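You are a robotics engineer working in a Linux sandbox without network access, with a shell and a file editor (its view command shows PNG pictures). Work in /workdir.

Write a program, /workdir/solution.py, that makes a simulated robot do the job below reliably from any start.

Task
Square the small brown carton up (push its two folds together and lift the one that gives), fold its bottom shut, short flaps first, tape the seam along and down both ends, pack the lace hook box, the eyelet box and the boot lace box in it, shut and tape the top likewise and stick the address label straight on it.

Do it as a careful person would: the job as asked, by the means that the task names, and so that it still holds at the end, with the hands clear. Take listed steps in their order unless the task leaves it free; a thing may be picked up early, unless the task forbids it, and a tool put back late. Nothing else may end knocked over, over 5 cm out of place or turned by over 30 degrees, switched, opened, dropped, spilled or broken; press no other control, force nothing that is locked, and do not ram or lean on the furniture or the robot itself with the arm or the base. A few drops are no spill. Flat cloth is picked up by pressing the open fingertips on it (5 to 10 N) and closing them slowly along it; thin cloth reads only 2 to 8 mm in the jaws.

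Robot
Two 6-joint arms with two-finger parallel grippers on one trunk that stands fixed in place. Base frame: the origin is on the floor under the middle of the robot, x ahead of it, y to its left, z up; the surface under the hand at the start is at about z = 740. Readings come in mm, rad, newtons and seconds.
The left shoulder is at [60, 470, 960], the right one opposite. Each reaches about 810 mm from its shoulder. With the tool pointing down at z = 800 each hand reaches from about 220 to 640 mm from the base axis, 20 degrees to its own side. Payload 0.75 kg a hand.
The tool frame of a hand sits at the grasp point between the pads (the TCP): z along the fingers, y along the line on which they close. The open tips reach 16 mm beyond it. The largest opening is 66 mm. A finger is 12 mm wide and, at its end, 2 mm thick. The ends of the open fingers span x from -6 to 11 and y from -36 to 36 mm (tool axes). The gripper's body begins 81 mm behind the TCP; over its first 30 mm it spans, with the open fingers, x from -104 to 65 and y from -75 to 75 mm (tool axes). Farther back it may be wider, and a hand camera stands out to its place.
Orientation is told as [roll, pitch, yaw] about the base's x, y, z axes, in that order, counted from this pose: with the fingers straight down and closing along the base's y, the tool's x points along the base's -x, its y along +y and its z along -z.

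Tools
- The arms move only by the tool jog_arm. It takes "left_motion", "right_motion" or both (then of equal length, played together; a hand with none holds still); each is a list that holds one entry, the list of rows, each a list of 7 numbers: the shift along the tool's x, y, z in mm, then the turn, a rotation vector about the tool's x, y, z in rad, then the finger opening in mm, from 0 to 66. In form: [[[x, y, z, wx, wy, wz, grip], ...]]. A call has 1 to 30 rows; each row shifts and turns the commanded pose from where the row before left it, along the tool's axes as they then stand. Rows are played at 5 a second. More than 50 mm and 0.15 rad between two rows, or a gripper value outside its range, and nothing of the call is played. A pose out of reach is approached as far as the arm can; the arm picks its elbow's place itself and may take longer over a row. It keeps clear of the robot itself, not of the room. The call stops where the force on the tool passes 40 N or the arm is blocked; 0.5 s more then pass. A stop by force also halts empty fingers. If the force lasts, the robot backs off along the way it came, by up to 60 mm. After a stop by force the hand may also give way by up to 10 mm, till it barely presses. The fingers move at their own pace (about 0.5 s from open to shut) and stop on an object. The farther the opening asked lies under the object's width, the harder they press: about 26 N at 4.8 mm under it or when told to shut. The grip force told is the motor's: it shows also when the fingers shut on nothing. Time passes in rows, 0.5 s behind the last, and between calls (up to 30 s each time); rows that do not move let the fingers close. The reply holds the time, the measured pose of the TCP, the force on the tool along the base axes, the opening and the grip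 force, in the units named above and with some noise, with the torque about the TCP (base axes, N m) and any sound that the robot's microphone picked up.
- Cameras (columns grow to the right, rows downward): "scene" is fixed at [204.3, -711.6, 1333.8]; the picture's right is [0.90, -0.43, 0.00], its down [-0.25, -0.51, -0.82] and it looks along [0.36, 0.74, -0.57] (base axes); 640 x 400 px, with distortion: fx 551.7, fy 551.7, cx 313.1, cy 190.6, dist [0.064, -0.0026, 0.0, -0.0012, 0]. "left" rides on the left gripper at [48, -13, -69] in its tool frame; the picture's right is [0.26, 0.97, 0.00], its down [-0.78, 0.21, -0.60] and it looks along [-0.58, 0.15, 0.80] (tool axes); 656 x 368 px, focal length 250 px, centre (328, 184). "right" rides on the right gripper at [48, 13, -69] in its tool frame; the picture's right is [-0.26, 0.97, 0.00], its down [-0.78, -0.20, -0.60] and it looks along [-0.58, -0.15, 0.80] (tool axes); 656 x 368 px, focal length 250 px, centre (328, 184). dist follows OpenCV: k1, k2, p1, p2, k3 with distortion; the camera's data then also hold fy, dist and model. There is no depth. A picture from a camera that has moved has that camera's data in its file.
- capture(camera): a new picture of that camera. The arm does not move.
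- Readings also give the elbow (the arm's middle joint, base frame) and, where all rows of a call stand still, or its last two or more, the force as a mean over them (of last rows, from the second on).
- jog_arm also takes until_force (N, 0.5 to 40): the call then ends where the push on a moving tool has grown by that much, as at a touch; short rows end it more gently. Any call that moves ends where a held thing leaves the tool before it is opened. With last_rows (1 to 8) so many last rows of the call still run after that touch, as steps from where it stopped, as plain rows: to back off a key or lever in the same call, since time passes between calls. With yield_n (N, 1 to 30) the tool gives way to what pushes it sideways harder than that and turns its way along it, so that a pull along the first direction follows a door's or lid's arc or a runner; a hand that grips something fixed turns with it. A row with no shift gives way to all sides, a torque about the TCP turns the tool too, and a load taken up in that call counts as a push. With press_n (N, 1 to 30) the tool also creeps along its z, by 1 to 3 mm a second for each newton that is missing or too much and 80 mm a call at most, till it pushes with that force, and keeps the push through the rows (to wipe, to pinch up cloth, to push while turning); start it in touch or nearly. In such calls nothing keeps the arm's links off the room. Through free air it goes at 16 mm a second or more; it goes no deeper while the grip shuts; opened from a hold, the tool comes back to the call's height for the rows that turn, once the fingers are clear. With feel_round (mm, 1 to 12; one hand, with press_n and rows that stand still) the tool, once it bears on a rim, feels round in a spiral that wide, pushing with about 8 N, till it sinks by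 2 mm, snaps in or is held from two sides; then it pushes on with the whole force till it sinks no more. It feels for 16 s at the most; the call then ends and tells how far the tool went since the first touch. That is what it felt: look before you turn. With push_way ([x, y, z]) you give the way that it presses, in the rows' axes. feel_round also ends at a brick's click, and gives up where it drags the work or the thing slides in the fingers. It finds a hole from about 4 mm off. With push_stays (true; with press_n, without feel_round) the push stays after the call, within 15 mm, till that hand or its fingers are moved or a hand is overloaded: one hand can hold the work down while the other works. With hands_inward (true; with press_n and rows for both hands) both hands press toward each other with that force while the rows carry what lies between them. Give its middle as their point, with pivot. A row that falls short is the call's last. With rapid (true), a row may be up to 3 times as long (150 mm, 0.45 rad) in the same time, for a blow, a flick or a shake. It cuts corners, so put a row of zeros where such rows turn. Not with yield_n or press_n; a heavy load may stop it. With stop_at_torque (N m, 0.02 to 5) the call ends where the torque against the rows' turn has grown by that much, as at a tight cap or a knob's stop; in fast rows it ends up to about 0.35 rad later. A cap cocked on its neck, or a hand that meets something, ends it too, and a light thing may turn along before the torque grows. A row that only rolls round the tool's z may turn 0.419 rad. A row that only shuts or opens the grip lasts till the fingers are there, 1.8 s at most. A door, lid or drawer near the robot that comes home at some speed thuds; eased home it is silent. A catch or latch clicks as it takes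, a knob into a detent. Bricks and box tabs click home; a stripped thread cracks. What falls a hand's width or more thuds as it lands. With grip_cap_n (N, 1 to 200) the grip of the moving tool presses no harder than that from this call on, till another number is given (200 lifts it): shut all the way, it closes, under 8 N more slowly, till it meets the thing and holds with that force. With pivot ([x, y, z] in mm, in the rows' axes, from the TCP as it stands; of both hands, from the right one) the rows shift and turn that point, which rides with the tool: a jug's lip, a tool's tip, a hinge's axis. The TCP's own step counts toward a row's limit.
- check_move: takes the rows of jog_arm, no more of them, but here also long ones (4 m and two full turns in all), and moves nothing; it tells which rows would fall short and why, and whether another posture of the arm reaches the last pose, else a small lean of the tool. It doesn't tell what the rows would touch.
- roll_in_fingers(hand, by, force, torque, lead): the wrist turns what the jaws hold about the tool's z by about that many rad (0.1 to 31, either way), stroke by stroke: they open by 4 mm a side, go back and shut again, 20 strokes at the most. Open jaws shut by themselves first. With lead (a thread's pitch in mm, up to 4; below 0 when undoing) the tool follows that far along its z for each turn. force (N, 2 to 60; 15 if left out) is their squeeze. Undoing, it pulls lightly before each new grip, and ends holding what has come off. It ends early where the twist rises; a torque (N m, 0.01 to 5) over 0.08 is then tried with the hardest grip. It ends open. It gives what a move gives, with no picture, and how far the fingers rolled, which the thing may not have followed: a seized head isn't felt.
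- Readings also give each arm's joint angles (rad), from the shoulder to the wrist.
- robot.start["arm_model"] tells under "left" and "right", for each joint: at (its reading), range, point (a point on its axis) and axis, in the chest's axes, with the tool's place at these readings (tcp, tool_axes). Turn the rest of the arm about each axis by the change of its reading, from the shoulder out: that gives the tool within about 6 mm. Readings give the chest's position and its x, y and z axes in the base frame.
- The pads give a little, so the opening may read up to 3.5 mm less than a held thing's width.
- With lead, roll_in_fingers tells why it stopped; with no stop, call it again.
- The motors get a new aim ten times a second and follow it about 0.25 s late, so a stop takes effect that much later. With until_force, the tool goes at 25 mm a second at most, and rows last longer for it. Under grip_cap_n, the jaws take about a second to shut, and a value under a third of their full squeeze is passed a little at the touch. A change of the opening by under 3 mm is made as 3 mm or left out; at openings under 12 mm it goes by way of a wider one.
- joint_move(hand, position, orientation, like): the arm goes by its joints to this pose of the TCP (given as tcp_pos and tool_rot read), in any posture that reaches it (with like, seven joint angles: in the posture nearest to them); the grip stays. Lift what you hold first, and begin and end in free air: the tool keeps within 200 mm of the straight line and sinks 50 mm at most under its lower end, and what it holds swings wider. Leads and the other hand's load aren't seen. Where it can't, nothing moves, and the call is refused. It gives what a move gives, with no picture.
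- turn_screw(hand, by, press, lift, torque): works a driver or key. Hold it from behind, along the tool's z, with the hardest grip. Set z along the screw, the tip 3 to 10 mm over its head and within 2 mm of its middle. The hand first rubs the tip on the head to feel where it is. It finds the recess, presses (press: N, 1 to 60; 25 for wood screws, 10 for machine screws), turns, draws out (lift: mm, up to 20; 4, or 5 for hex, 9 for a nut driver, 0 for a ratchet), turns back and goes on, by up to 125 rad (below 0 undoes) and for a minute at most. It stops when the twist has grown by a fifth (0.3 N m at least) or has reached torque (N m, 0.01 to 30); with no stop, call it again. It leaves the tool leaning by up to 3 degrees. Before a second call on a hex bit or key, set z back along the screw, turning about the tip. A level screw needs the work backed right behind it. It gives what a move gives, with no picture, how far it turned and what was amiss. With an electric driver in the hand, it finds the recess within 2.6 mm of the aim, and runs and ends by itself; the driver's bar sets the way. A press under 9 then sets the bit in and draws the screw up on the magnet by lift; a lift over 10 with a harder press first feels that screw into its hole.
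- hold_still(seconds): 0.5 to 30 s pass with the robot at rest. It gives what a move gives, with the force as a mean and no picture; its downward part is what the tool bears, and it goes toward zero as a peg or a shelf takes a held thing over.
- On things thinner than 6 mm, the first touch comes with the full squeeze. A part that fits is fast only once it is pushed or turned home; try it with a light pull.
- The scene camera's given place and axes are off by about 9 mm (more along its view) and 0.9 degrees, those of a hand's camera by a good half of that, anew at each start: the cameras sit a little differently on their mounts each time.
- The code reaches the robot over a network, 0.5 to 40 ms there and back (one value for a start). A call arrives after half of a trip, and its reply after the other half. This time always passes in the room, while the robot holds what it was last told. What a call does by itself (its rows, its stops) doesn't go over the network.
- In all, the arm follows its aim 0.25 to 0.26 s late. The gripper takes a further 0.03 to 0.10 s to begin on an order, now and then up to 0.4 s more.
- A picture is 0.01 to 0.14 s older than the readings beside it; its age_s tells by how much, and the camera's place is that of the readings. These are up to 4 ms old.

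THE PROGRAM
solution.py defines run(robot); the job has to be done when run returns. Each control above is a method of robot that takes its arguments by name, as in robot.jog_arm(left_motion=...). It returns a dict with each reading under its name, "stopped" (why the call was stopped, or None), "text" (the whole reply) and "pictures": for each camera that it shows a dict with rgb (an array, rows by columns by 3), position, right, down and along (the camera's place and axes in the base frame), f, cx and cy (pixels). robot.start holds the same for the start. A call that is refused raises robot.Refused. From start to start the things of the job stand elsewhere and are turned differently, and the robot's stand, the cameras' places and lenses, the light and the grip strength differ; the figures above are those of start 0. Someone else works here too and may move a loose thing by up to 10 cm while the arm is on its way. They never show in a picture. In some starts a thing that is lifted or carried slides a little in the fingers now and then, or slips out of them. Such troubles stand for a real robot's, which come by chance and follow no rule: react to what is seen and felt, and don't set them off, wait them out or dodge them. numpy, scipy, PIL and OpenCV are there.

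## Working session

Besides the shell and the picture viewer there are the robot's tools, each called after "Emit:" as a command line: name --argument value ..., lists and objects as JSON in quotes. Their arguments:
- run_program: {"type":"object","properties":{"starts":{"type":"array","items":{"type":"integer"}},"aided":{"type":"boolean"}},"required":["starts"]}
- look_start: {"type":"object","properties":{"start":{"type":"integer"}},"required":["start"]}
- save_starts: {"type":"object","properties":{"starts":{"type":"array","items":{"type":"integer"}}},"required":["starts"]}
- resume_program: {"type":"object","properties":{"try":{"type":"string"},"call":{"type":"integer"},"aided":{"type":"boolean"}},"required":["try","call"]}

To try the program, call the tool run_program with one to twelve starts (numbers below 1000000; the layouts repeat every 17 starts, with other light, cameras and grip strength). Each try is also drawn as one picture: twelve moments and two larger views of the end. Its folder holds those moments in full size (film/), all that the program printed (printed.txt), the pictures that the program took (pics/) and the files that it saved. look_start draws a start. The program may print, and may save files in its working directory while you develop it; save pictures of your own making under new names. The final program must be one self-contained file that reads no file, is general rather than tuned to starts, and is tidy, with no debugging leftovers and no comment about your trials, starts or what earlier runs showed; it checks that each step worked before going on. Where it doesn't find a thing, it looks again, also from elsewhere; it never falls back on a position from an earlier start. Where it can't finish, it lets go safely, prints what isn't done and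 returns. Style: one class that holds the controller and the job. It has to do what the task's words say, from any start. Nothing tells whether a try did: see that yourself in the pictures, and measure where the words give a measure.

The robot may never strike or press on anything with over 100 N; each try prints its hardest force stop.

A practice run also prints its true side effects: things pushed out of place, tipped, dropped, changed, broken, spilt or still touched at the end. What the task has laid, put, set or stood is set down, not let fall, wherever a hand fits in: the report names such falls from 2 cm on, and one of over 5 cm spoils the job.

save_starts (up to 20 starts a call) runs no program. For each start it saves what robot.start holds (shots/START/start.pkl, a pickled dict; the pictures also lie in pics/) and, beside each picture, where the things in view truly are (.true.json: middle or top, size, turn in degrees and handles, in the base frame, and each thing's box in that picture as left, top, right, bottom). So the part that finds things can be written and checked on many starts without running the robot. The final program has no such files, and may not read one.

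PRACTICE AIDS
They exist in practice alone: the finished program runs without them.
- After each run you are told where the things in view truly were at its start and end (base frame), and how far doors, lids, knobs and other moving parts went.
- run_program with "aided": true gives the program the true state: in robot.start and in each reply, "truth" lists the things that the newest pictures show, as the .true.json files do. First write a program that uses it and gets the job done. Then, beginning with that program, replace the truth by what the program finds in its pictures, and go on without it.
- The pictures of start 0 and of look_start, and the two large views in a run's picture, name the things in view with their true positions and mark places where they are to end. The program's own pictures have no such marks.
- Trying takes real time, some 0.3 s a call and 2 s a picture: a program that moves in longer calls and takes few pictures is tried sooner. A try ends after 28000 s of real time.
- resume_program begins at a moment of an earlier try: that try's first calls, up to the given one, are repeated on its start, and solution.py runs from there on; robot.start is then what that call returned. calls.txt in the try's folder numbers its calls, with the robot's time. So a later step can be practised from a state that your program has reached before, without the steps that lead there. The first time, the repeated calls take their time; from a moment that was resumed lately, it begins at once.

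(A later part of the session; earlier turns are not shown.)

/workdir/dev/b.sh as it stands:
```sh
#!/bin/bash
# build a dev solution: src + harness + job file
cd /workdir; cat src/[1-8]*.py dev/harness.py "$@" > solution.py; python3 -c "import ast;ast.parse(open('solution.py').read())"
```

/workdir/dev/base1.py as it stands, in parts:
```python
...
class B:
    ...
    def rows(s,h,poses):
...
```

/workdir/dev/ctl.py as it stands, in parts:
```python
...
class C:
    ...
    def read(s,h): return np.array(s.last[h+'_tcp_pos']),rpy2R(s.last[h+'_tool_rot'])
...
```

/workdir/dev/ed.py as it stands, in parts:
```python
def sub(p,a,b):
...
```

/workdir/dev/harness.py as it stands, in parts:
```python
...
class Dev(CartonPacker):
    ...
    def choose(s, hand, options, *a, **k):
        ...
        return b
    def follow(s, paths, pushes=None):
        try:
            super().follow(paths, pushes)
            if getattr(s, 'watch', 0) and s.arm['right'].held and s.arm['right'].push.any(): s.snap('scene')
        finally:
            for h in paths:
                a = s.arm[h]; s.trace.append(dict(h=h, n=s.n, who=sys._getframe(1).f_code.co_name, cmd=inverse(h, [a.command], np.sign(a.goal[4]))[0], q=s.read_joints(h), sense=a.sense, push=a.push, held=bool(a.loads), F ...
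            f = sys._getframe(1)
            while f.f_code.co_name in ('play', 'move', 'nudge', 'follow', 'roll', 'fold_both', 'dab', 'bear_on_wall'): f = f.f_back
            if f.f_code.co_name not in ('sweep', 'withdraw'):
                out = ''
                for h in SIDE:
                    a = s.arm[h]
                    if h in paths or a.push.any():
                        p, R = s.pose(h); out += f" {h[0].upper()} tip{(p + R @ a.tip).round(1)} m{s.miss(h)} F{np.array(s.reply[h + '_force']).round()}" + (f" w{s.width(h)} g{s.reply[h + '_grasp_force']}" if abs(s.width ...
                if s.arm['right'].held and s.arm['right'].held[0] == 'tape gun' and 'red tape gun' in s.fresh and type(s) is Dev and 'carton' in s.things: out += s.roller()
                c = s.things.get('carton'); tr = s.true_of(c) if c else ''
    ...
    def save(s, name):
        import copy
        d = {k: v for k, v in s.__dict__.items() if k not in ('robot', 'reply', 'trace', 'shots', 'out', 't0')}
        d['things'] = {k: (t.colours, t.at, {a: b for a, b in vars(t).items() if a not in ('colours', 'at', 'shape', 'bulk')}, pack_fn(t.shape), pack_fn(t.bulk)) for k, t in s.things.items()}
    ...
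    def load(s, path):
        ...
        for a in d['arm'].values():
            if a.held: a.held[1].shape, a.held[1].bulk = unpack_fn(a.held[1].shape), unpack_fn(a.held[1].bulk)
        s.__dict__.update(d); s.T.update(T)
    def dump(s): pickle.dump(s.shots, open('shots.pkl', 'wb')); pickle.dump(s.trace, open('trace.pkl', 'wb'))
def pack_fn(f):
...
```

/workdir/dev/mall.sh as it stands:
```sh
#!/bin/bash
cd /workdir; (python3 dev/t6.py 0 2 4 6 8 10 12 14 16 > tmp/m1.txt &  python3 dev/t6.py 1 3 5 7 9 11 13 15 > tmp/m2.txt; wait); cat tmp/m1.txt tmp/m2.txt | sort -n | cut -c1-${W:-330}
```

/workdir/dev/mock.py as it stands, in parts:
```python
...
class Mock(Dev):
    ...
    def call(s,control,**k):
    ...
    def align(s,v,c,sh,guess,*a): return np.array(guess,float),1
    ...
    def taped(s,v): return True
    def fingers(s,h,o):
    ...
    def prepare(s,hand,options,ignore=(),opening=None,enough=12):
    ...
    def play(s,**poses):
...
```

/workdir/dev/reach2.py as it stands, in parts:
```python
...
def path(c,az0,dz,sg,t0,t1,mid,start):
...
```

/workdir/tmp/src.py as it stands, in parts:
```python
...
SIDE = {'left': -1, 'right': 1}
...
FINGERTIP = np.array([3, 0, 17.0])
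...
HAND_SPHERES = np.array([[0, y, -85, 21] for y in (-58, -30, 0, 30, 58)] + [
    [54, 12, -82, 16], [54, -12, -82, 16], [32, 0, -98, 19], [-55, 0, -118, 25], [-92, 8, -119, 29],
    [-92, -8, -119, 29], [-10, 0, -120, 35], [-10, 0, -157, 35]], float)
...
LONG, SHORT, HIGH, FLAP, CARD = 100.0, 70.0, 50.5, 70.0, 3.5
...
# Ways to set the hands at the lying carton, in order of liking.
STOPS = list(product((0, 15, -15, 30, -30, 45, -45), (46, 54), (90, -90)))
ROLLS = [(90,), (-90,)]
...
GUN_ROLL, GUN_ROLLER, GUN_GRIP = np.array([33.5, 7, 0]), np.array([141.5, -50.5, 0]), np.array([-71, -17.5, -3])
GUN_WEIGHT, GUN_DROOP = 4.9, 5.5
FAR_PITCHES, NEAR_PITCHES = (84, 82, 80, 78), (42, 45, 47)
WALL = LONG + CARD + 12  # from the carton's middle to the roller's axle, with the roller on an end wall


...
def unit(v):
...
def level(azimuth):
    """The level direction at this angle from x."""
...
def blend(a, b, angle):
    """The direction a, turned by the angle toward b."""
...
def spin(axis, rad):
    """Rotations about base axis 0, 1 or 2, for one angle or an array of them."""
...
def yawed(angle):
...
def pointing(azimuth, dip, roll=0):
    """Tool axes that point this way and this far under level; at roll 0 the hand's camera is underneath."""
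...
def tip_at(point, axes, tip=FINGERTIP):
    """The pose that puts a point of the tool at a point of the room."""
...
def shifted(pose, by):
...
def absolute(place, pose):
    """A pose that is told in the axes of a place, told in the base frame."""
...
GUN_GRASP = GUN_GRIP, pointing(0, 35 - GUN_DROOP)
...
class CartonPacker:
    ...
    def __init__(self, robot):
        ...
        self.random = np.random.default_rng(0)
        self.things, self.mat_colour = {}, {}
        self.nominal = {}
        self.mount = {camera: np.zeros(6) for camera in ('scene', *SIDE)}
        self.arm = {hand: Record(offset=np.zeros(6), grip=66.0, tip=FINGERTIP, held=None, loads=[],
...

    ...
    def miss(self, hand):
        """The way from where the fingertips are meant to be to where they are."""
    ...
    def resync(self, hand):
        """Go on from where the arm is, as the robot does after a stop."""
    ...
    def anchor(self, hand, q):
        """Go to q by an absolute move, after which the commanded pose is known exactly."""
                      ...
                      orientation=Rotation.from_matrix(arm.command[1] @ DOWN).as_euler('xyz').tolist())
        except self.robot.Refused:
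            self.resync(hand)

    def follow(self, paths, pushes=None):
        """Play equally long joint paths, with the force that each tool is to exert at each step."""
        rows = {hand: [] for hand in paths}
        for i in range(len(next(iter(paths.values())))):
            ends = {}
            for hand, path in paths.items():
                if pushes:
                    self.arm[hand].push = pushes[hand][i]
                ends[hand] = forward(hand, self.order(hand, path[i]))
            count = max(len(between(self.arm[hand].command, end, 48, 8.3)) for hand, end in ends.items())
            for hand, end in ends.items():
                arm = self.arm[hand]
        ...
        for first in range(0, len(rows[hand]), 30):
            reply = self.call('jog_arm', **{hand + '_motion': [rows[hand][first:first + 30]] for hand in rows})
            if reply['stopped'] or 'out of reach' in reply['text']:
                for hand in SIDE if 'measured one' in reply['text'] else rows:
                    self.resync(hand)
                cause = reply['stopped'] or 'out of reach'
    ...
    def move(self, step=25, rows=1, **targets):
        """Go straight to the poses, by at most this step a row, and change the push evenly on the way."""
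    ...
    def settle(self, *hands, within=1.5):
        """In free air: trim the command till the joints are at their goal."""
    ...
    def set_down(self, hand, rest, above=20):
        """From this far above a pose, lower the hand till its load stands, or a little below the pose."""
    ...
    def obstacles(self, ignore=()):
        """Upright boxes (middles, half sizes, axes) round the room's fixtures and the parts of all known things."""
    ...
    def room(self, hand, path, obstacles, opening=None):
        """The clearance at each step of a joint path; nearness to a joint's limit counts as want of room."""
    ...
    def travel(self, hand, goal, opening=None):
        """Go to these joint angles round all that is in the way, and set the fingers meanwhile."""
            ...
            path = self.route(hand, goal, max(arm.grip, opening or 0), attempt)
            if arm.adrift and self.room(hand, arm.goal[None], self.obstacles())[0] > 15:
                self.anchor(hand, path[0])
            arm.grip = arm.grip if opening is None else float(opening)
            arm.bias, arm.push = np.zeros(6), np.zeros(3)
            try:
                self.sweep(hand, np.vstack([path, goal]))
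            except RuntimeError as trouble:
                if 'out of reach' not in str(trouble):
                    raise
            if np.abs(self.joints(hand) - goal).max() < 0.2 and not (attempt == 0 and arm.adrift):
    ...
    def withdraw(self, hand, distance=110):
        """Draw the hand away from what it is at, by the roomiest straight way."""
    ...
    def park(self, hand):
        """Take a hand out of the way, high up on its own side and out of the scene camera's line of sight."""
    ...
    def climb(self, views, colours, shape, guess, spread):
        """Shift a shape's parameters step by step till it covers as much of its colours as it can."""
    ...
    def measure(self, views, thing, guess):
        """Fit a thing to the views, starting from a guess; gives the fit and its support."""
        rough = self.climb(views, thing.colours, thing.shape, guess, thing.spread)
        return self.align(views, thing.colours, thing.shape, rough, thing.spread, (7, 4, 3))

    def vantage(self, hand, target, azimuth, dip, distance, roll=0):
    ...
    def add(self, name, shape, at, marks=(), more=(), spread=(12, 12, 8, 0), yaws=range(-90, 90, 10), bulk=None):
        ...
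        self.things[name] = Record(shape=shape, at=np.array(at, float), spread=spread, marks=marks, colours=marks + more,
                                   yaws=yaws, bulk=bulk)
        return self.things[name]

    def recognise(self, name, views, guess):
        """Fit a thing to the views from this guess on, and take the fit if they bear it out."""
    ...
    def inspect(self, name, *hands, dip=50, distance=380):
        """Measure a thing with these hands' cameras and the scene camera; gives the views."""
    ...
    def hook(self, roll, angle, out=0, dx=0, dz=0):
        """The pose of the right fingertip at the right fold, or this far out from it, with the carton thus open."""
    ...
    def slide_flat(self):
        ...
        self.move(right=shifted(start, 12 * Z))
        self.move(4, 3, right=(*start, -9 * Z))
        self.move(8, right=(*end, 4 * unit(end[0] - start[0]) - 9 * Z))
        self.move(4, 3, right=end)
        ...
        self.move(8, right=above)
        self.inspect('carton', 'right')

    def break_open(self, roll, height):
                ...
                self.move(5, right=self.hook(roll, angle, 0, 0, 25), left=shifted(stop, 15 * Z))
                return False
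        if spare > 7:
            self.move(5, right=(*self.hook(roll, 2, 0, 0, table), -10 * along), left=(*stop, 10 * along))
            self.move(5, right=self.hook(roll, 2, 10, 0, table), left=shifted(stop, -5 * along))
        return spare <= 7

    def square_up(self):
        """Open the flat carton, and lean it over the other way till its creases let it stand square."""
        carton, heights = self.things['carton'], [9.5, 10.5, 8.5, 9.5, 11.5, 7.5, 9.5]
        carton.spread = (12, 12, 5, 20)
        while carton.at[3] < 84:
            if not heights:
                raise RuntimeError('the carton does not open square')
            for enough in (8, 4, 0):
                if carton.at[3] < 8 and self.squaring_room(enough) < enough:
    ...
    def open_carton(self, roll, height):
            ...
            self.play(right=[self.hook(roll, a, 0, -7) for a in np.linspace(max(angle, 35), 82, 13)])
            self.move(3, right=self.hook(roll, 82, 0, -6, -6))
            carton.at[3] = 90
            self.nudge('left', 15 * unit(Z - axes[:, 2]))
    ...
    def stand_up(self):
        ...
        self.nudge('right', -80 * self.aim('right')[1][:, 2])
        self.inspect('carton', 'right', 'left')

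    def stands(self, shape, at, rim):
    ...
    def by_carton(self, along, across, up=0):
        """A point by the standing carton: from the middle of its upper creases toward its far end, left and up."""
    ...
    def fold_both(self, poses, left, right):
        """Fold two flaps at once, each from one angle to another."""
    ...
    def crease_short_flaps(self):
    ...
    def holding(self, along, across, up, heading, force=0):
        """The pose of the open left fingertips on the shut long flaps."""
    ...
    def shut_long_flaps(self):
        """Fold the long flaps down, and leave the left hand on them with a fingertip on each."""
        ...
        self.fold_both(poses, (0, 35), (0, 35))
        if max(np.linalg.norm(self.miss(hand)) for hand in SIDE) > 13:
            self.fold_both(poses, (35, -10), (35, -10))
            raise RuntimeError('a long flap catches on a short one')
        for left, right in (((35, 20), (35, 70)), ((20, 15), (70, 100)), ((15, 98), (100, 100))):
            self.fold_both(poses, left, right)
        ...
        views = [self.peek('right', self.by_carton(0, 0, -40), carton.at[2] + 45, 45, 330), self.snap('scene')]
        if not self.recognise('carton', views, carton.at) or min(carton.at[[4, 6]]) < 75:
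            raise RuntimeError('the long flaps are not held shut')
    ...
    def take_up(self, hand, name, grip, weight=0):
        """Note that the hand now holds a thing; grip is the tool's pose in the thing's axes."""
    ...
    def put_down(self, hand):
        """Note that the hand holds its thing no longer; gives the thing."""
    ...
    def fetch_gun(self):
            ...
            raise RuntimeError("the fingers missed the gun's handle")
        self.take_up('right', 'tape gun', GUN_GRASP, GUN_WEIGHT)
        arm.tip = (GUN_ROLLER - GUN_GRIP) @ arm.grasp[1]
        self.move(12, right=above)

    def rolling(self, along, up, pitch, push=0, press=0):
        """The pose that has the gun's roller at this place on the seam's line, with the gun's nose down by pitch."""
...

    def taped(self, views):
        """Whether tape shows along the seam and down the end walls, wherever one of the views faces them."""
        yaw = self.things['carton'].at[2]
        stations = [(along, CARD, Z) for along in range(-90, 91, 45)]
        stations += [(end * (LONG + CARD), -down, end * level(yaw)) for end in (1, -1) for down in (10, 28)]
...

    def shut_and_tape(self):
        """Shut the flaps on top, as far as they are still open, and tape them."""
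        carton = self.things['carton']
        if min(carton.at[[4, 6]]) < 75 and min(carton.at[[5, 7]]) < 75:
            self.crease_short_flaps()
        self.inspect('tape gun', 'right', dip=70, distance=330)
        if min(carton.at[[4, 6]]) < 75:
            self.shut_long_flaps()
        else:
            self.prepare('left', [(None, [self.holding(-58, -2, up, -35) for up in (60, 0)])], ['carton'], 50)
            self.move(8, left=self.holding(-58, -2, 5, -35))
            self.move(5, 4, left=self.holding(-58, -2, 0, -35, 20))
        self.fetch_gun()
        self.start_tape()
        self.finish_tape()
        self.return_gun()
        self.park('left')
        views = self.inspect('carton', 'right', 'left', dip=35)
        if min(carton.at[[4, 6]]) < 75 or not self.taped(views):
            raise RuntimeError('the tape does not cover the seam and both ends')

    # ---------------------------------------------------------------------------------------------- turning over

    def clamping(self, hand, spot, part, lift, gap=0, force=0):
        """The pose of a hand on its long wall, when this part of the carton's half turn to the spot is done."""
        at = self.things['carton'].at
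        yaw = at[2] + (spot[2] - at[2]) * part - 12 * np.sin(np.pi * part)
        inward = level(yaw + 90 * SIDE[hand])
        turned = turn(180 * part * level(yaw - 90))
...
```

```bash
cd /workdir; python3 - <<'E'
import glob,numpy as np
exec(''.join(open(f).read() for f in sorted(glob.glob('/workdir/src/[1-8]*.py'))))
for dip in (38,42,46,50,54):
  for roll in (90,-90):
    out=''
    for h in (-60,-45,-30,-15,0,15,30,45,60):
        axes=pointing(h,dip,roll); p=tip_at(np.array([-104,0,0.]),axes,FINGERTIP-Y*2.5*np.sign(axes[2,1]))[0]
        S=p+HAND_SPHERES[:,:3]@axes.T; r=HAND_SPHERES[:,3]
        n=blend(-X,Z,6); d=(S-[-100,0,3.5])@n-3.5; top=np.maximum(S[:,2]-147,0)
        c=(np.hypot(np.maximum(d,0),top)+np.where(top>0,0,np.minimum(d,0))-r).min()
        out+=f' {h}:{c:4.0f}/{(S[:,2]-r).min():3.0f}'
    print(dip,roll,out)
E
grep -h "choose left (" runs/06[6-9]*/log.txt runs/07*/log.txt runs/085*/log.txt | grep -E '\(-?[0-9]+, (46|54)' | cut -c1-70; grep -n "" dev/mall.sh dev/t6.py | cut -c1-220
```

```text
38 90  -60: -18/ -2 -45:   4/ -2 -30:  26/ -2 -15:  33/ -2 0:  34/ -2 15:  31/ -2 30:  20/ -2 45: -15/ -2 60: -51/ -2
38 -90  -60: -51/ -2 -45: -15/ -2 -30:  20/ -2 -15:  31/ -2 0:  34/ -2 15:  33/ -2 30:  26/ -2 45:   4/ -2 60: -18/ -2
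42 90  -60: -20/  6 -45:   1/  6 -30:  22/  6 -15:  26/  6 0:  26/  6 15:  24/  6 30:  15/  6 45: -19/  6 60: -54/  6
42 -90  -60: -54/  6 -45: -19/  6 -30:  15/  6 -15:  24/  6 0:  26/  6 15:  26/  6 30:  22/  6 45:   1/  6 60: -20/  6
46 90  -60: -22/ 14 -45:  -2/ 14 -30:  16/ 14 -15:  18/ 14 0:  18/ 14 15:  17/ 14 30:  10/ 14 45: -24/ 14 60: -56/ 14
46 -90  -60: -56/ 14 -45: -24/ 14 -30:  10/ 14 -15:  17/ 14 0:  18/ 14 15:  18/ 14 30:  16/ 14 45:  -2/ 14 60: -22/ 14
50 90  -60: -25/ 21 -45:  -6/ 21 -30:   9/ 21 -15:  11/ 21 0:  10/ 21 15:   9/ 21 30:   4/ 21 45: -28/ 21 60: -60/ 21
50 -90  -60: -60/ 21 -45: -28/ 21 -30:   4/ 21 -15:   9/ 21 0:  10/ 21 15:  11/ 21 30:   9/ 21 45:  -6/ 21 60: -25/ 21
54 90  -60: -27/ 29 -45: -10/ 29 -30:   2/ 29 -15:   3/ 29 0:   2/ 29 15:   1/ 29 30:  -2/ 29 45: -33/ 29 60: -63/ 29
54 -90  -60: -63/ 29 -45: -33/ 29 -30:  -2/ 29 -15:   1/ 29 0:   2/ 29 15:   3/ 29 30:   2/ 29 45: -10/ 29 60: -27/ 29
[93 226s]   choose left (0, 54, -90) room 15 [45. 41. 77. 39. 44. 18.]
[122 266s]   choose left (0, 54, -90) room 17 [45. 41. 76. 39. 44. 17.
[101 214s]   choose left (30, 54, 90) room 18 [ 63.  29.  98. -20.  18
[121 250s]   choose left (-15, 54, -90) room 15 [37. 39. 80. 42. 56. -
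[151 309s]   choose left (-15, 54, 90) room 13 [  36.   41.   77. -139
[186 378s]   choose left (-15, 54, 90) room 14 [  36.   41.   75. -139
[222 447s]   choose left (-15, 54, 90) room 14 [  36.   41.   75. -139
[119 258s]   choose left (45, 54, 90) room 10 [ 58.  39.  80. -19.  27
[146 307s]   choose left (45, 54, 90) room 9 [ 58.  39.  80. -18.  27.
[174 360s]   choose left (45, 54, 90) room 9 [ 58.  39.  80. -18.  27.
[211 426s]   choose left (45, 54, 90) room 7 [ 59.  35.  86. -23.  25.
[117 243s]   choose left (0, 54, 90) room 13 [  44.   30.   96. -134. 
[147 300s]   choose left (0, 54, 90) room 14 [  44.   30.   96. -135. 
dev/mall.sh:1:#!/bin/bash
dev/mall.sh:2:cd /workdir; (python3 dev/t6.py 0 2 4 6 8 10 12 14 16 > tmp/m1.txt &  python3 dev/t6.py 1 3 5 7 9 11 13 15 > tmp/m2.txt; wait); cat tmp/m1.txt tmp/m2.txt | sort -n | cut -c1-${W:-330}
dev/t6.py:1:exec(open('/workdir/dev/mock.py').read())
dev/t6.py:2:for i in map(int,sys.argv[1:]) if sys.argv[1:] else range(17):
dev/t6.py:3:    s=Mock(i); t=time.time(); c=s.things['carton']; a0=c.at.copy()
dev/t6.py:4:    try:
dev/t6.py:5:        s.square_up(); s.rooms.append(f'drag{(c.at-a0)[:2].round()}')
dev/t6.py:6:        s.stand_up(); s.start_short_flaps(); s.crease_short_flaps(); s.shift_carton(BOTTOM_SPOT); s.rooms.append(f"B{(s.things['carton'].at[:2]-BOTTOM_SPOT[:2]).round()}"); s.shut_and_tape(); s.turn_over(); s
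dev/t6.py:7:        for n in GOODS: s.pack(n)
dev/t6.py:8:        s.shut_and_tape(); s.stick_label(); r='ok'
dev/t6.py:9:    except Exception as e:
dev/t6.py:10:        r=str(e)+' @'+'>'.join(f.name for f in traceback.extract_tb(e.__traceback__)[1:4]) if isinstance(e,RuntimeError) else traceback.format_exc()[-700:]
dev/t6.py:11:    print(i,r,*s.rooms,f"{s.reply['time']:.0f}s cpu{time.time()-t:.0f}",flush=True)
```

```bash
cd /workdir; python3 - <<'E'
import cv2,numpy as np
d='runs/085_start1/pics/'
a=[cv2.imread(d+f).astype(float) for f in ('342_right.png','750_right.png')]
cv2.imwrite('tmp/v.png',np.hstack([cv2.resize((255*(x[:260,150:520]/255)**0.6).astype(np.uint8),None,fx=2,fy=2,interpolation=cv2.INTER_CUBIC) for x in a[:1]]))
E
```

```text
(no output)
```

View /workdir/tmp/v.png

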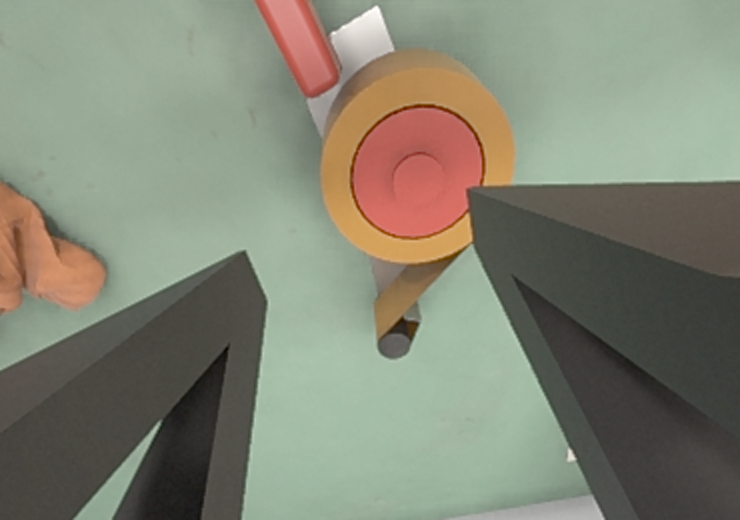

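```bash
cd /workdir; cat dev/ed.py; cat dev/mock.py | cut -c1-260; grep -n "def read_joints" -A32 src/20_motion.py
```

```text
def sub(p,a,b):
    p='/workdir/'+p; s=open(p).read(); assert a in s,(p,a); open(p,'w').write(s.replace(a,b))
def cut(p,a,b,new):
    p='/workdir/'+p; s=open(p).read(); i=s.index(a); j=s.index(b,i) if b else len(s); open(p,'w').write(s[:i]+new+s[j:])
# kinematic stand-in for the robot: follows rows exactly, pictures are not real
import pickle,sys,os,numpy as np,glob
os.makedirs('/workdir/tmp/mock',exist_ok=True); os.chdir('/workdir/tmp/mock')
src=''.join(open(f).read() for f in sorted(glob.glob('/workdir/src/[1-8]*.py'))+['/workdir/dev/harness.py']); open('/workdir/tmp/src.py','w').write(src)
exec(compile(src,'/workdir/tmp/src.py','exec'),globals())
sys.path.insert(0,'/workdir/dev'); from lay import L
GUN={0:(494,-461,18),1:(461,-486,11),2:(503,-582,-22),3:(447,-604,14),4:(402,-541,23),5:(472,-548,-10),6:(474,-525,-26),7:(470,-480,0),8:(476,-513,5),9:(497,-546,-19),10:(470,-530,0),11:(470,-500,0),12:(498,-529,0),13:(453,-481,3),14:(441,-512,3),15:(470,-547,
FEED={5:(486,167,-101),7:(540,200,-90),16:(540,200,-90)}
class Robot:
    class Refused(Exception): pass
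    def __init__(r,i): r.start=pickle.load(open(f'/workdir/shots/{i}/start.pkl','rb')); r.t=0
class Mock(Dev):
    def __init__(s,i):
        super().__init__(Robot(i)); T=L[i]; s.out=open(f'log{i}.txt','w',buffering=1); s.nominal['scene']=(s.robot.start['pictures']['scene']['position'],None); s.rooms=[]
        c=T['small brown carton']; s.add('carton',lying_carton,(*c['centre'][:2],c['yaw'],2),('card',))
        for n,(col,size) in GOODS.items(): s.add(n,resting([block(size)]),(*T[n]['centre'][:2],wrap(T[n]['yaw']+90,180),749),(col,))
        b=T['goods board']['centre'][:2] if 'goods board' in T else T['eyelet box']['centre'][:2]
        s.add('board',resting([block(BOARD)]),(*b,s.things['eyelet box'].at[2],TABLE),('card',))
        f=(*T['label feeder']['centre'][:2],T['label feeder']['yaw']) if 'label feeder' in T else FEED[i]; y=f[2]+90
        s.add('label',resting([block(LABEL)]),(*(np.r_[f[:2],0]-25*level(y))[:2],y,815),('white',),bulk=resting([block(LABEL), block(FEEDER, 25) - Z * FEEDER[2]]))
        s.add('tape gun',resting(GUN_BODY[:2]),(*GUN[i],769),('red',),bulk=resting(GUN_BODY))
        for h in SIDE: s.park(h)
    def call(s,control,**k):
        s.n+=1; r=dict(s.reply); r['time']+=0.5+0.2*max([len(v[0]) for a,v in k.items() if a.endswith('motion')]+[0])+k.get('seconds',0)
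        for h,a in s.arm.items():
            p,R=forward(h,a.goal); r[h+'_tcp_pos']=p; r[h+'_tool_rot']=Rotation.from_matrix(R@DOWN).as_euler('xyz'); r[h+'_joint angles']=np.insert(a.goal,2,0); r[h+'_width']=a.grip
        s.heard='rip'+' snap'*any('tipped' in f.f_locals for f,_ in traceback.walk_stack(sys._getframe())); r['right_grasp_force']=5; s.reply=r; return r
    def snap(s,c): return None
    def measure(s,views,thing,guess): return np.array(guess,float),1
    def align(s,v,c,sh,guess,*a): return np.array(guess,float),1
    def share(s,*a): return 1
    def taped(s,v): return True
    def fingers(s,h,o):
        super().fingers(h,o); f=sys._getframe(1)
        return o or {'carry_by_flap':3,'fetch_gun':21,'pick':GOODS.get(f.f_locals.get('name'),(0,(0,0)))[1][1]}.get(f.f_code.co_name,0)
    def prepare(s,hand,options,ignore=(),opening=None,enough=12):
        f=sys._getframe(1); f=f.f_back if f.f_code.co_name=='reach_for' else f
        seen=[]; b=s.choose(hand,((seen.append(o) or o) for o in options),ignore,opening,enough)
        if b.room<6: s.rooms.append(f"{f.f_code.co_name}:{hand[0]}{b.room:.0f}({why(s,hand,next((p for c,p in seen if c is getattr(b,'choice',0)),seen[0][1]),ignore,opening)})")
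        if b.room==-np.inf: raise RuntimeError('unreachable '+f.f_code.co_name+hand)
        s.travel(hand,b.start,opening); return b.choice
    def play(s,**poses):
        try: super().play(**poses)
        except RuntimeError:
            for h,w in poses.items():
                P=inverse(h,w,np.sign(s.arm[h].goal[4])); s.log(h,np.degrees(s.arm[h].goal),'\n',np.degrees(P).round()[::max(1,len(P)//6)],np.degrees(P[-1]),w[-1][0],np.linalg.norm(w[-1][0]-200*w[-1][1][:,2]-shoulder(h)))
            raise
32:    def read_joints(self, hand, pose=None):
33-        """The joint readings, sharpened by the tool's pose, which is told more finely."""
34-        q = np.delete(self.reply[hand + '_joint angles'], 2)
35-        (p, axes), (read_p, read_axes) = forward(hand, q), pose or self.read_pose(hand)
36-        weight = 1 / np.repeat([0.15, 0.0005], 3)
37-        error = np.r_[read_p - p, rotvec(read_axes @ axes.T)] * weight
38-        system = np.vstack([jacobian(hand, q) * weight[:, None], np.eye(6) / 0.002])
39-        return q + np.linalg.lstsq(system, np.r_[error, np.zeros(6)], rcond=None)[0]
40-
41-    def joints(self, hand):
42-        return self.read_joints(hand) + self.arm[hand].offset
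43-
44-    def pose(self, hand):
45-        """Where the tool truly is."""
46-        return forward(hand, self.joints(hand))
47-
48-    def aim(self, hand):
49-        """Where the tool is meant to be."""
50-        return forward(hand, self.arm[hand].goal)
51-
52-    def miss(self, hand):
53-        """The way from where the fingertips are meant to be to where they are."""
54-        (p, axes), (aim, aim_axes) = self.pose(hand), self.aim(hand)
55-        return p - aim + (axes - aim_axes) @ self.arm[hand].tip
56-
57-    def width(self, hand):
58-        return self.reply[hand + '_width']
59-
60-    # -------------------------------------------------------------------------------------------------- motion
61-
62-    def resync(self, hand):
63-        """Go on from where the arm is, as the robot does after a stop."""
64-        arm = self.arm[hand]
```

```bash
cd /workdir; python3 - <<'E'
exec(open('/workdir/dev/ed.py').read())
H,M,V,S,Q,T,P,J=['src/'+n+'.py' for n in '10_head 20_motion 30_vision 40_survey 50_square 60_shut 70_pack 80_job'.split()]
sub(H,"STOPS = list(product((0, 15, -15, 30, -30, 45, -45), (46, 54), (90, -90)))","STOPS = [*product((0, 15, -15, 30, -30), (46, 50, 54), (90, -90)), (45, 46, -90), (-45, 46, 90)]")
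sub(H,"""GUN_WEIGHT, GUN_DROOP = 4.9, 5.5
FAR_PITCHES, NEAR_PITCHES = (84, 82, 80, 78), (42, 45, 47)
""","""GUN_WEIGHT, GUN_DROOP = 4.9, 5.5
GUN_PUSH, GUN_TWIST = 8, 7  # a firm push of the roller on a wall, and how far that twists the gun in the fingers
FAR_PITCHES, NEAR_PITCHES = (78, 75, 72), (43, 45)
""")
cut(M,"        except self.robot.Refused:\n            self.resync(hand)\n","    def follow(",'''        except self.robot.Refused:
            return self.resync(hand)
        self.heed([hand])

    def heed(self, hands):
        """Break off if the last move of these hands did not run to its end."""
        stopped, text = self.reply['stopped'], self.reply['text']
        if stopped or 'out of reach' in text:
            for hand in SIDE if 'measured one' in text else hands:
                self.resync(hand)
            cause = stopped or 'out of reach'
            raise (Slipped if 'left the tool' in cause else RuntimeError)(f'the move was stopped ({cause})')

''')
cut(M,"            reply = self.call('jog_arm'","    def play(","""            self.call('jog_arm', **{hand + '_motion': [rows[hand][first:first + 30]] for hand in rows})
            self.heed(rows)

""")
sub(M,"""            if arm.adrift and self.room(hand, arm.goal[None], self.obstacles())[0] > 15:
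                self.anchor(hand, path[0])
            arm.grip = arm.grip if opening is None else float(opening)
            arm.bias, arm.push = np.zeros(6), np.zeros(3)
            try:
""","""            arm.bias, arm.push = np.zeros(6), np.zeros(3)
            try:
                if arm.adrift and self.room(hand, arm.goal[None], self.obstacles())[0] > 15:
                    self.anchor(hand, path[0])
                arm.grip = arm.grip if opening is None else float(opening)
""")
sub(M,"        self.things, self.mat_colour = {}, {}\n        self.nominal = {}\n","        self.things, self.mat_colour, self.nominal, self.gun_home = {}, {}, {}, None\n")
sub(V,"""        rough = self.climb(views, thing.colours, thing.shape, guess, thing.spread)
        return self.align(views, thing.colours, thing.shape, rough, thing.spread, (7, 4, 3))
""","""        rough = np.maximum(self.climb(views, thing.colours, thing.shape, guess, thing.spread), thing.least)
        at, support = self.align(views, thing.colours, thing.shape, rough, thing.spread, (7, 4, 3))
        return np.maximum(at, thing.least), support
""")
sub(S,"yaws=yaws, bulk=bulk)\n        return","yaws=yaws, bulk=bulk, least=-np.inf)\n        return")
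sub(Q,"        carton.spread = (12, 12, 5, 20)\n","        carton.spread, carton.least = (12, 12, 5, 20), (-np.inf, -np.inf, -np.inf, 2)\n")
sub(Q,"(*start, -9 * Z)","(*start, -14 * Z)"); sub(Q,"4 * unit(end[0] - start[0]) - 9 * Z","5 * unit(end[0] - start[0]) - 14 * Z")
sub(Q,"for enough in (8, 4, 0):","for enough in (8, 6, 3, 0):")
sub(Q,"""            self.move(3, right=self.hook(roll, 82, 0, -6, -6))
""","""            if np.linalg.norm(self.miss('right')) > 18:
                self.play(right=[self.hook(roll, a, 0, -3) for a in range(77, 30, -5)])
                raise RuntimeError('the opening carton is caught on something')
            self.move(3, right=self.hook(roll, 82, 0, -6, -6))
""")
sub(T,"""        self.inspect('carton', 'right')
        if min(self.things['carton'].at[[5, 7]]) < 25:""","""        self.inspect('carton', 'right', 'left')
        if min(self.things['carton'].at[[5, 7]]) < 20:""")
sub(T,"for hand in SIDE) > 13:","for hand in SIDE) > 19:")
sub(T,"""        self.take_up('right', 'tape gun', GUN_GRASP, GUN_WEIGHT)
""","""        if self.gun_home is None:
            self.gun_home = self.things['tape gun'].at
        self.take_up('right', 'tape gun', GUN_GRASP, GUN_WEIGHT)
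""")
cut(T,"    def rolling(","    def taped(",'''    def rolling(self, along, up, pitch, load=0, press=0):
        """The pose that has the gun's roller at this place on the seam's line, with the gun's nose down by pitch.

        Load 1 is a firm push toward the far end; the hand turns against the twist that this gives the gun.
        """
        yaw = self.things['carton'].at[2]
        gun, hand = yawed(yaw) @ spin(1, np.radians([pitch, pitch - GUN_TWIST * load])) @ np.c_[X, Z, -Y]
        grip = self.by_carton(along, 0, CARD + up) + gun @ (GUN_GRIP - GUN_ROLLER)
        return grip, hand @ GUN_GRASP[1], GUN_PUSH * load * level(yaw) - press * Z

    def far_way(self, pitch):
        """The gun's way from behind the carton up its far wall and onto the top."""
        stations = (WALL + 30, 10, 72), (WALL + 12, -45, pitch), (WALL, -8, pitch, -1), (WALL + 3, 19, 74)
        return [self.rolling(*station)[:2] for station in stations]

    def near_way(self, pitch):
        """The gun's way along the top, down the near wall and away."""
        stations = ((84, 12, 68), (-88, 12, pitch + 3), (-WALL - 5, 16, pitch), (-WALL - 5, -20, pitch),
                    (-WALL, -52, pitch, 1), (-WALL - 12, -45, 48), (-WALL - 12, 45, 48))
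        return [self.rolling(*station)[:2] for station in stations]

    def roll(self, *stations, step=6):
        for station in stations:
            self.move(step, 3, right=self.rolling(*station))

    def roll_on_wall(self, end, heights, pitch):
        """Roll over the far (1) or near (-1) wall, pressing ever harder till the tape is heard to pay out."""
        load = 0.45
        for up in heights:
            rips = self.heard.count('rip')
            self.roll((end * WALL, up, pitch, -end * load), step=5)
            while self.heard.count('rip') == rips:
                load += 0.15
                if load > 1.55:
                    raise RuntimeError('the tape did not stick')
                self.roll((end * WALL, up, pitch, -end * load))
            if up == heights[0]:
                load = max(load + 0.15, 0.9)
                self.roll((end * WALL, up, pitch, -end * load))
        return load

    def start_tape(self):
        """Roll the tape up the far wall and onto the top."""
        ways = (((far, near), self.far_way(far) + self.near_way(near)) for near in NEAR_PITCHES for far in FAR_PITCHES)
        pitch, _ = self.prepare('right', ways, ['carton', 'left'])
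        self.move(12, right=self.rolling(WALL + 12, -45, pitch))
        self.settle('right')
        self.heard = ''
        self.roll_on_wall(1, (-45, -9), pitch)
        self.roll((WALL + 3, -9, pitch), (WALL + 3, 20, 74), (82, 20, 68), (82, 12, 68, 0, 13), step=8)
        if self.miss('right')[2] < -13:
            raise RuntimeError('the roller did not get onto the top')

    def finish_tape(self):
        """With the left hand moved aside, roll the tape along the seam and down the near wall, and cut it there."""
        for station in ((-64, 0, 14, -35), (-68, 68, 19, -35), (-40, 70, 25, 0), (0, 55, 20, 0)):
            self.move(12, left=self.holding(*station))
        self.move(6, left=self.holding(0, 55, 0, 0, 20))
        ways = ((pitch, self.near_way(pitch)) for pitch in NEAR_PITCHES)
        pitch = self.choose('right', ways, ['carton', 'left'], enough=6).choice
        self.roll((-20, 12, 55, 0, 13), (-88, 12, pitch + 3, 0, 13), step=8)
        self.roll((-92, 16, pitch + 1), (-WALL - 5, 14, pitch), (-WALL - 5, -20, pitch))
        load = self.roll_on_wall(-1, (-22, -52), pitch)
        whole, self.heard = 'snap' not in self.heard, ''
        for tipped in (47, 49, 51, 53, 60, 67):
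            if 'snap' not in self.heard:
                self.roll((-WALL, -52, tipped, load), step=5)
        cut = 'snap' in self.heard
        self.roll((-WALL - 12, -45, 48), (-WALL - 12, 45, 48), step=12)
        self.move(6, left=self.holding(0, 55, 12, 0))
        self.withdraw('left')
        if not (whole and cut):
            raise RuntimeError('the tape was not cut' if whole else 'the tape tore on the way')

    def return_gun(self):
        """Lay the gun down where it was first taken from."""
        at = self.gun_home
        rest = absolute((np.r_[at[:2], at[3]], yawed(at[2])), GUN_GRASP)
        self.travel('right', self.choose('right', [(None, [shifted(rest, 90 * Z), rest])], ['table']).start)
        self.set_down('right', rest, 24)
        self.put_down('right').at, self.gun_home = at, None
        self.fingers('right', 54)
        self.move(10, right=shifted(rest, yawed(at[2]) @ [-18, 0, 10]))
        self.move(right=shifted(rest, yawed(at[2]) @ [-30, 0, 85]))

''')
sub(T,'''    def taped(self, views):
        """Whether tape shows along the seam and down the end walls, wherever one of the views faces them."""
        yaw = self.things['carton'].at[2]
''','''    def taped(self):
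        """Whether the flaps are shut and tape shows along the seam and down the ends, wherever a camera faces them."""
        views = self.inspect('carton', 'right', 'left', dip=35)
        yaw = self.things['carton'].at[2]
''')
sub(T,"""                return False
        return True

    def shut_and_tape""","""                return False
        return not self.flaps_open()

    def flaps_open(self):
        return min(self.things['carton'].at[[4, 6]]) < 75

    def shut_and_tape""")
cut(T,"    def shut_and_tape(","    # ------",'''    def shut_and_tape(self):
        """Shut the flaps on top and tape them, as far as that is still to do."""
        if self.flaps_open() or not self.taped():
            self.inspect('tape gun', 'right', dip=70, distance=330)
            self.hold_shut()
            self.fetch_gun()
            self.start_tape()
            self.finish_tape()
            self.return_gun()
            self.park('left')
            if not self.taped():
                raise RuntimeError('the tape does not cover the seam and both ends')
        elif self.gun_home is not None:
            self.inspect('tape gun', 'right', dip=70, distance=330)
            self.fetch_gun()
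            self.return_gun()

    def hold_shut(self):
        """Shut what flaps are open, and hold them down with the left hand."""
        if not self.flaps_open():
            self.prepare('left', [(None, [self.holding(-58, -2, up, -35) for up in (60, 0)])], ['carton'], 50)
            self.move(8, left=self.holding(-58, -2, 5, -35))
            return self.move(5, 4, left=self.holding(-58, -2, 0, -35, 20))
        if min(self.things['carton'].at[[5, 7]]) < 60:
            self.crease_short_flaps()
        self.shut_long_flaps()

''')
sub(T,"""        if not self.recognise('carton', views, carton.at) or min(carton.at[[4, 6]]) < 75:""","""        if not self.recognise('carton', views, carton.at) or self.flaps_open():""")
sub(T,"""            self.fold_both(poses, (35, -10), (35, -10))
""","""            self.fold_both(poses, (35, -10), (35, -10))
            self.caught = True
""")
sub(T,"""        if min(self.things['carton'].at[[5, 7]]) < 60:
            self.crease_short_flaps()
""","""        if self.caught:
            self.crease_short_flaps()
            self.caught = False
""")
sub(M,"self.things, self.mat_colour, self.nominal, self.gun_home = {}, {}, {}, None\n","self.things, self.mat_colour, self.nominal = {}, {}, {}\n        self.gun_home, self.caught = None, False\n")
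sub('dev/mock.py',"def taped(s,v): return True","def taped(s): return True")
sub('dev/mock.py',"s.heard='rip'+' snap'","s.heard+='rip'+' snap'")
sub('dev/harness.py',"        s.__dict__.update(d); s.T.update(T)","        s.__dict__.update(d); s.T.update(T)\n        for t in [*s.things.values(), *(a.held[1] for a in s.arm.values() if a.held)]: t.least = getattr(t, 'least', -np.inf)")
sub('dev/harness.py',"'out', 't0')","'out', 't0', 'res')")
sub('dev/harness.py',"'dab', 'bear_on_wall')","'dab')")
E
dev/mall.sh
```

```text
0 ok drag[-45. -27.] B[-15.  30.] 941s cpu12
1 ok drag[-12.   3.] B[ 0. 15.] 932s cpu7
2 ok drag[ -7. -18.] B[0. 0.] 929s cpu15
3 ok drag[-25.  37.] B[0. 0.] 990s cpu8
4 ok drag[-11.   1.] B[-15. -30.] 971s cpu11
5 ok drag[-0. -1.] B[  0. -15.] 879s cpu11
6 ok drag[-6. 27.] B[0. 0.] 945s cpu8
7 ok drag[-10. -30.] B[ 0. 15.] 987s cpu9
8 ok drag[ 0. -1.] B[0. 0.] 971s cpu10
9 ok drag[-18.  20.] B[0. 0.] 985s cpu12
10 ok drag[ 20. -17.] B[-30. -15.] 911s cpu9
11 ok drag[ 0. -1.] B[0. 0.] 964s cpu10
12 ok drag[-38. -11.] B[0. 0.] 947s cpu8
13 ok drag[-10. -33.] B[ 0. 15.] 928s cpu8
14 ok drag[-0. -1.] B[-30.   0.] 924s cpu8
15 ok drag[-52.  53.] B[0. 0.] 996s cpu9
16 there is no free place for the carton @shift_carton>free_spot drag[-67.   6.] 297s cpu5
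```

```bash
cd /workdir; dev/b.sh dev/j3.py
```

```text
(no output)
```

Emit:
resume_program --try "085_start1" --call 669 --aided true

```text
start 1: the program ran to its end; ended at 1539 s after 186 calls; force stops 0; side effects: none; picture: runs/087_start1/film.png
truly, at the start (base frame, mm): small brown carton middle [367.0, -154.0, 742.0], turned -81.0 degrees; lace hook box middle [353.0, 270.0, 766.0], turned -95.0 degrees; small brown carton inside top [322.0, -161.0, 813.0], turned -81.0 degrees; eyelet box middle [346.0, 183.0, 765.0], turned -95.0 degrees; boot lace box middle [338.0, 99.0, 764.0], turned -95.0 degrees; address label middle [506.0, 170.0, 815.0], turned -81.0 degrees; goods board middle [346.0, 185.0, 744.0], turned -95.0 degrees; label feeder middle [531.0, 174.0, 777.0], turned -81.0 degrees; small brown carton left bottom flap middle [280.0, -137.0, 748.0], turned to 0.0 degrees (shut 90.0, open 0.0); small brown carton front bottom flap middle [281.0, -167.0, 742.0], turned to 0.0 degrees (shut 90.0, open 0.0); small brown carton left wall middle [362.0, -124.0, 748.0], turned to 2.0 degrees (shut 90.0, open 0.0); small brown carton back bottom flap middle [302.0, -306.0, 751.0], turned to 0.0 degrees (shut 90.0, open 0.0); small brown carton back wall middle [388.0, -292.0, 751.0], turned to 178.0 degrees (shut 90.0, open 0.0); small brown carton left top flap middle [443.0, -112.0, 748.0], turned to 0.0 degrees (shut 90.0, open 0.0); small brown carton front top flap middle [452.0, -141.0, 742.0], turned to 0.0 degrees (shut 90.0, open 0.0); small brown carton back top flap middle [473.0, -279.0, 751.0], turned to 0.0 degrees (shut 90.0, open 0.0)
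truly, at the end (base frame, mm): small brown carton middle [309.0, -134.0, 792.0], turned 54.0 degrees; address label middle [360.0, -167.0, 845.0], turned 144.0 degrees; red tape gun middle [473.0, -494.0, 769.0], turned 7.0 degrees; small brown carton left top flap middle [328.0, -228.0, 838.0], turned to 92.2 degrees (shut 90.0, open 0.0); small brown carton back top flap middle [398.0, -195.0, 843.0], turned to 90.3 degrees (shut 90.0, open 0.0); small brown carton left wall middle [308.0, -257.0, 792.0], turned to 88.5 degrees (shut 90.0, open 0.0); small brown carton front top flap middle [338.0, -155.0, 843.0], turned to 90.4 degrees (shut 90.0, open 0.0); small brown carton right top flap middle [408.0, -122.0, 839.0], turned to 90.0 degrees (shut 90.0, open 0.0)
truly, parts that move: small brown carton left bottom flap turns from 90 (shut) to 0 (open) degrees: 0 at the start, 0 to 148.6 on the way, 89.7 at the end; small brown carton front bottom flap turns from 90 (shut) to 0 (open) degrees: 0 at the start, -2.5 to 90.5 on the way, 90 at the end; small brown carton left wall turns from 90 (shut) to 0 (open) degrees: 2 at the start, 2 to 134.8 on the way, 88.5 at the end; small brown carton back bottom flap turns from 90 (shut) to 0 (open) degrees: 0 at the start, -17.5 to 90.5 on the way, 90 at the end; small brown carton back wall turns from 90 (shut) to 0 (open) degrees: 178 at the start, 45.2 to 178 on the way, 91.5 at the end; small brown carton left top flap turns from 90 (shut) to 0 (open) degrees: 0 at the start, 0 to 152.3 on the way, 92.2 at the end; small brown carton front top flap turns from 90 (shut) to 0 (open) degrees: 0 at the start, -0.8 to 90.5 on the way, 90.4 at the end; small brown carton back top flap turns from 90 (shut) to 0 (open)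 degrees: 0 at the start, -2.1 to 90.6 on the way, 90.3 at the end
Trouble in tape2: the tape tore on the way.
```

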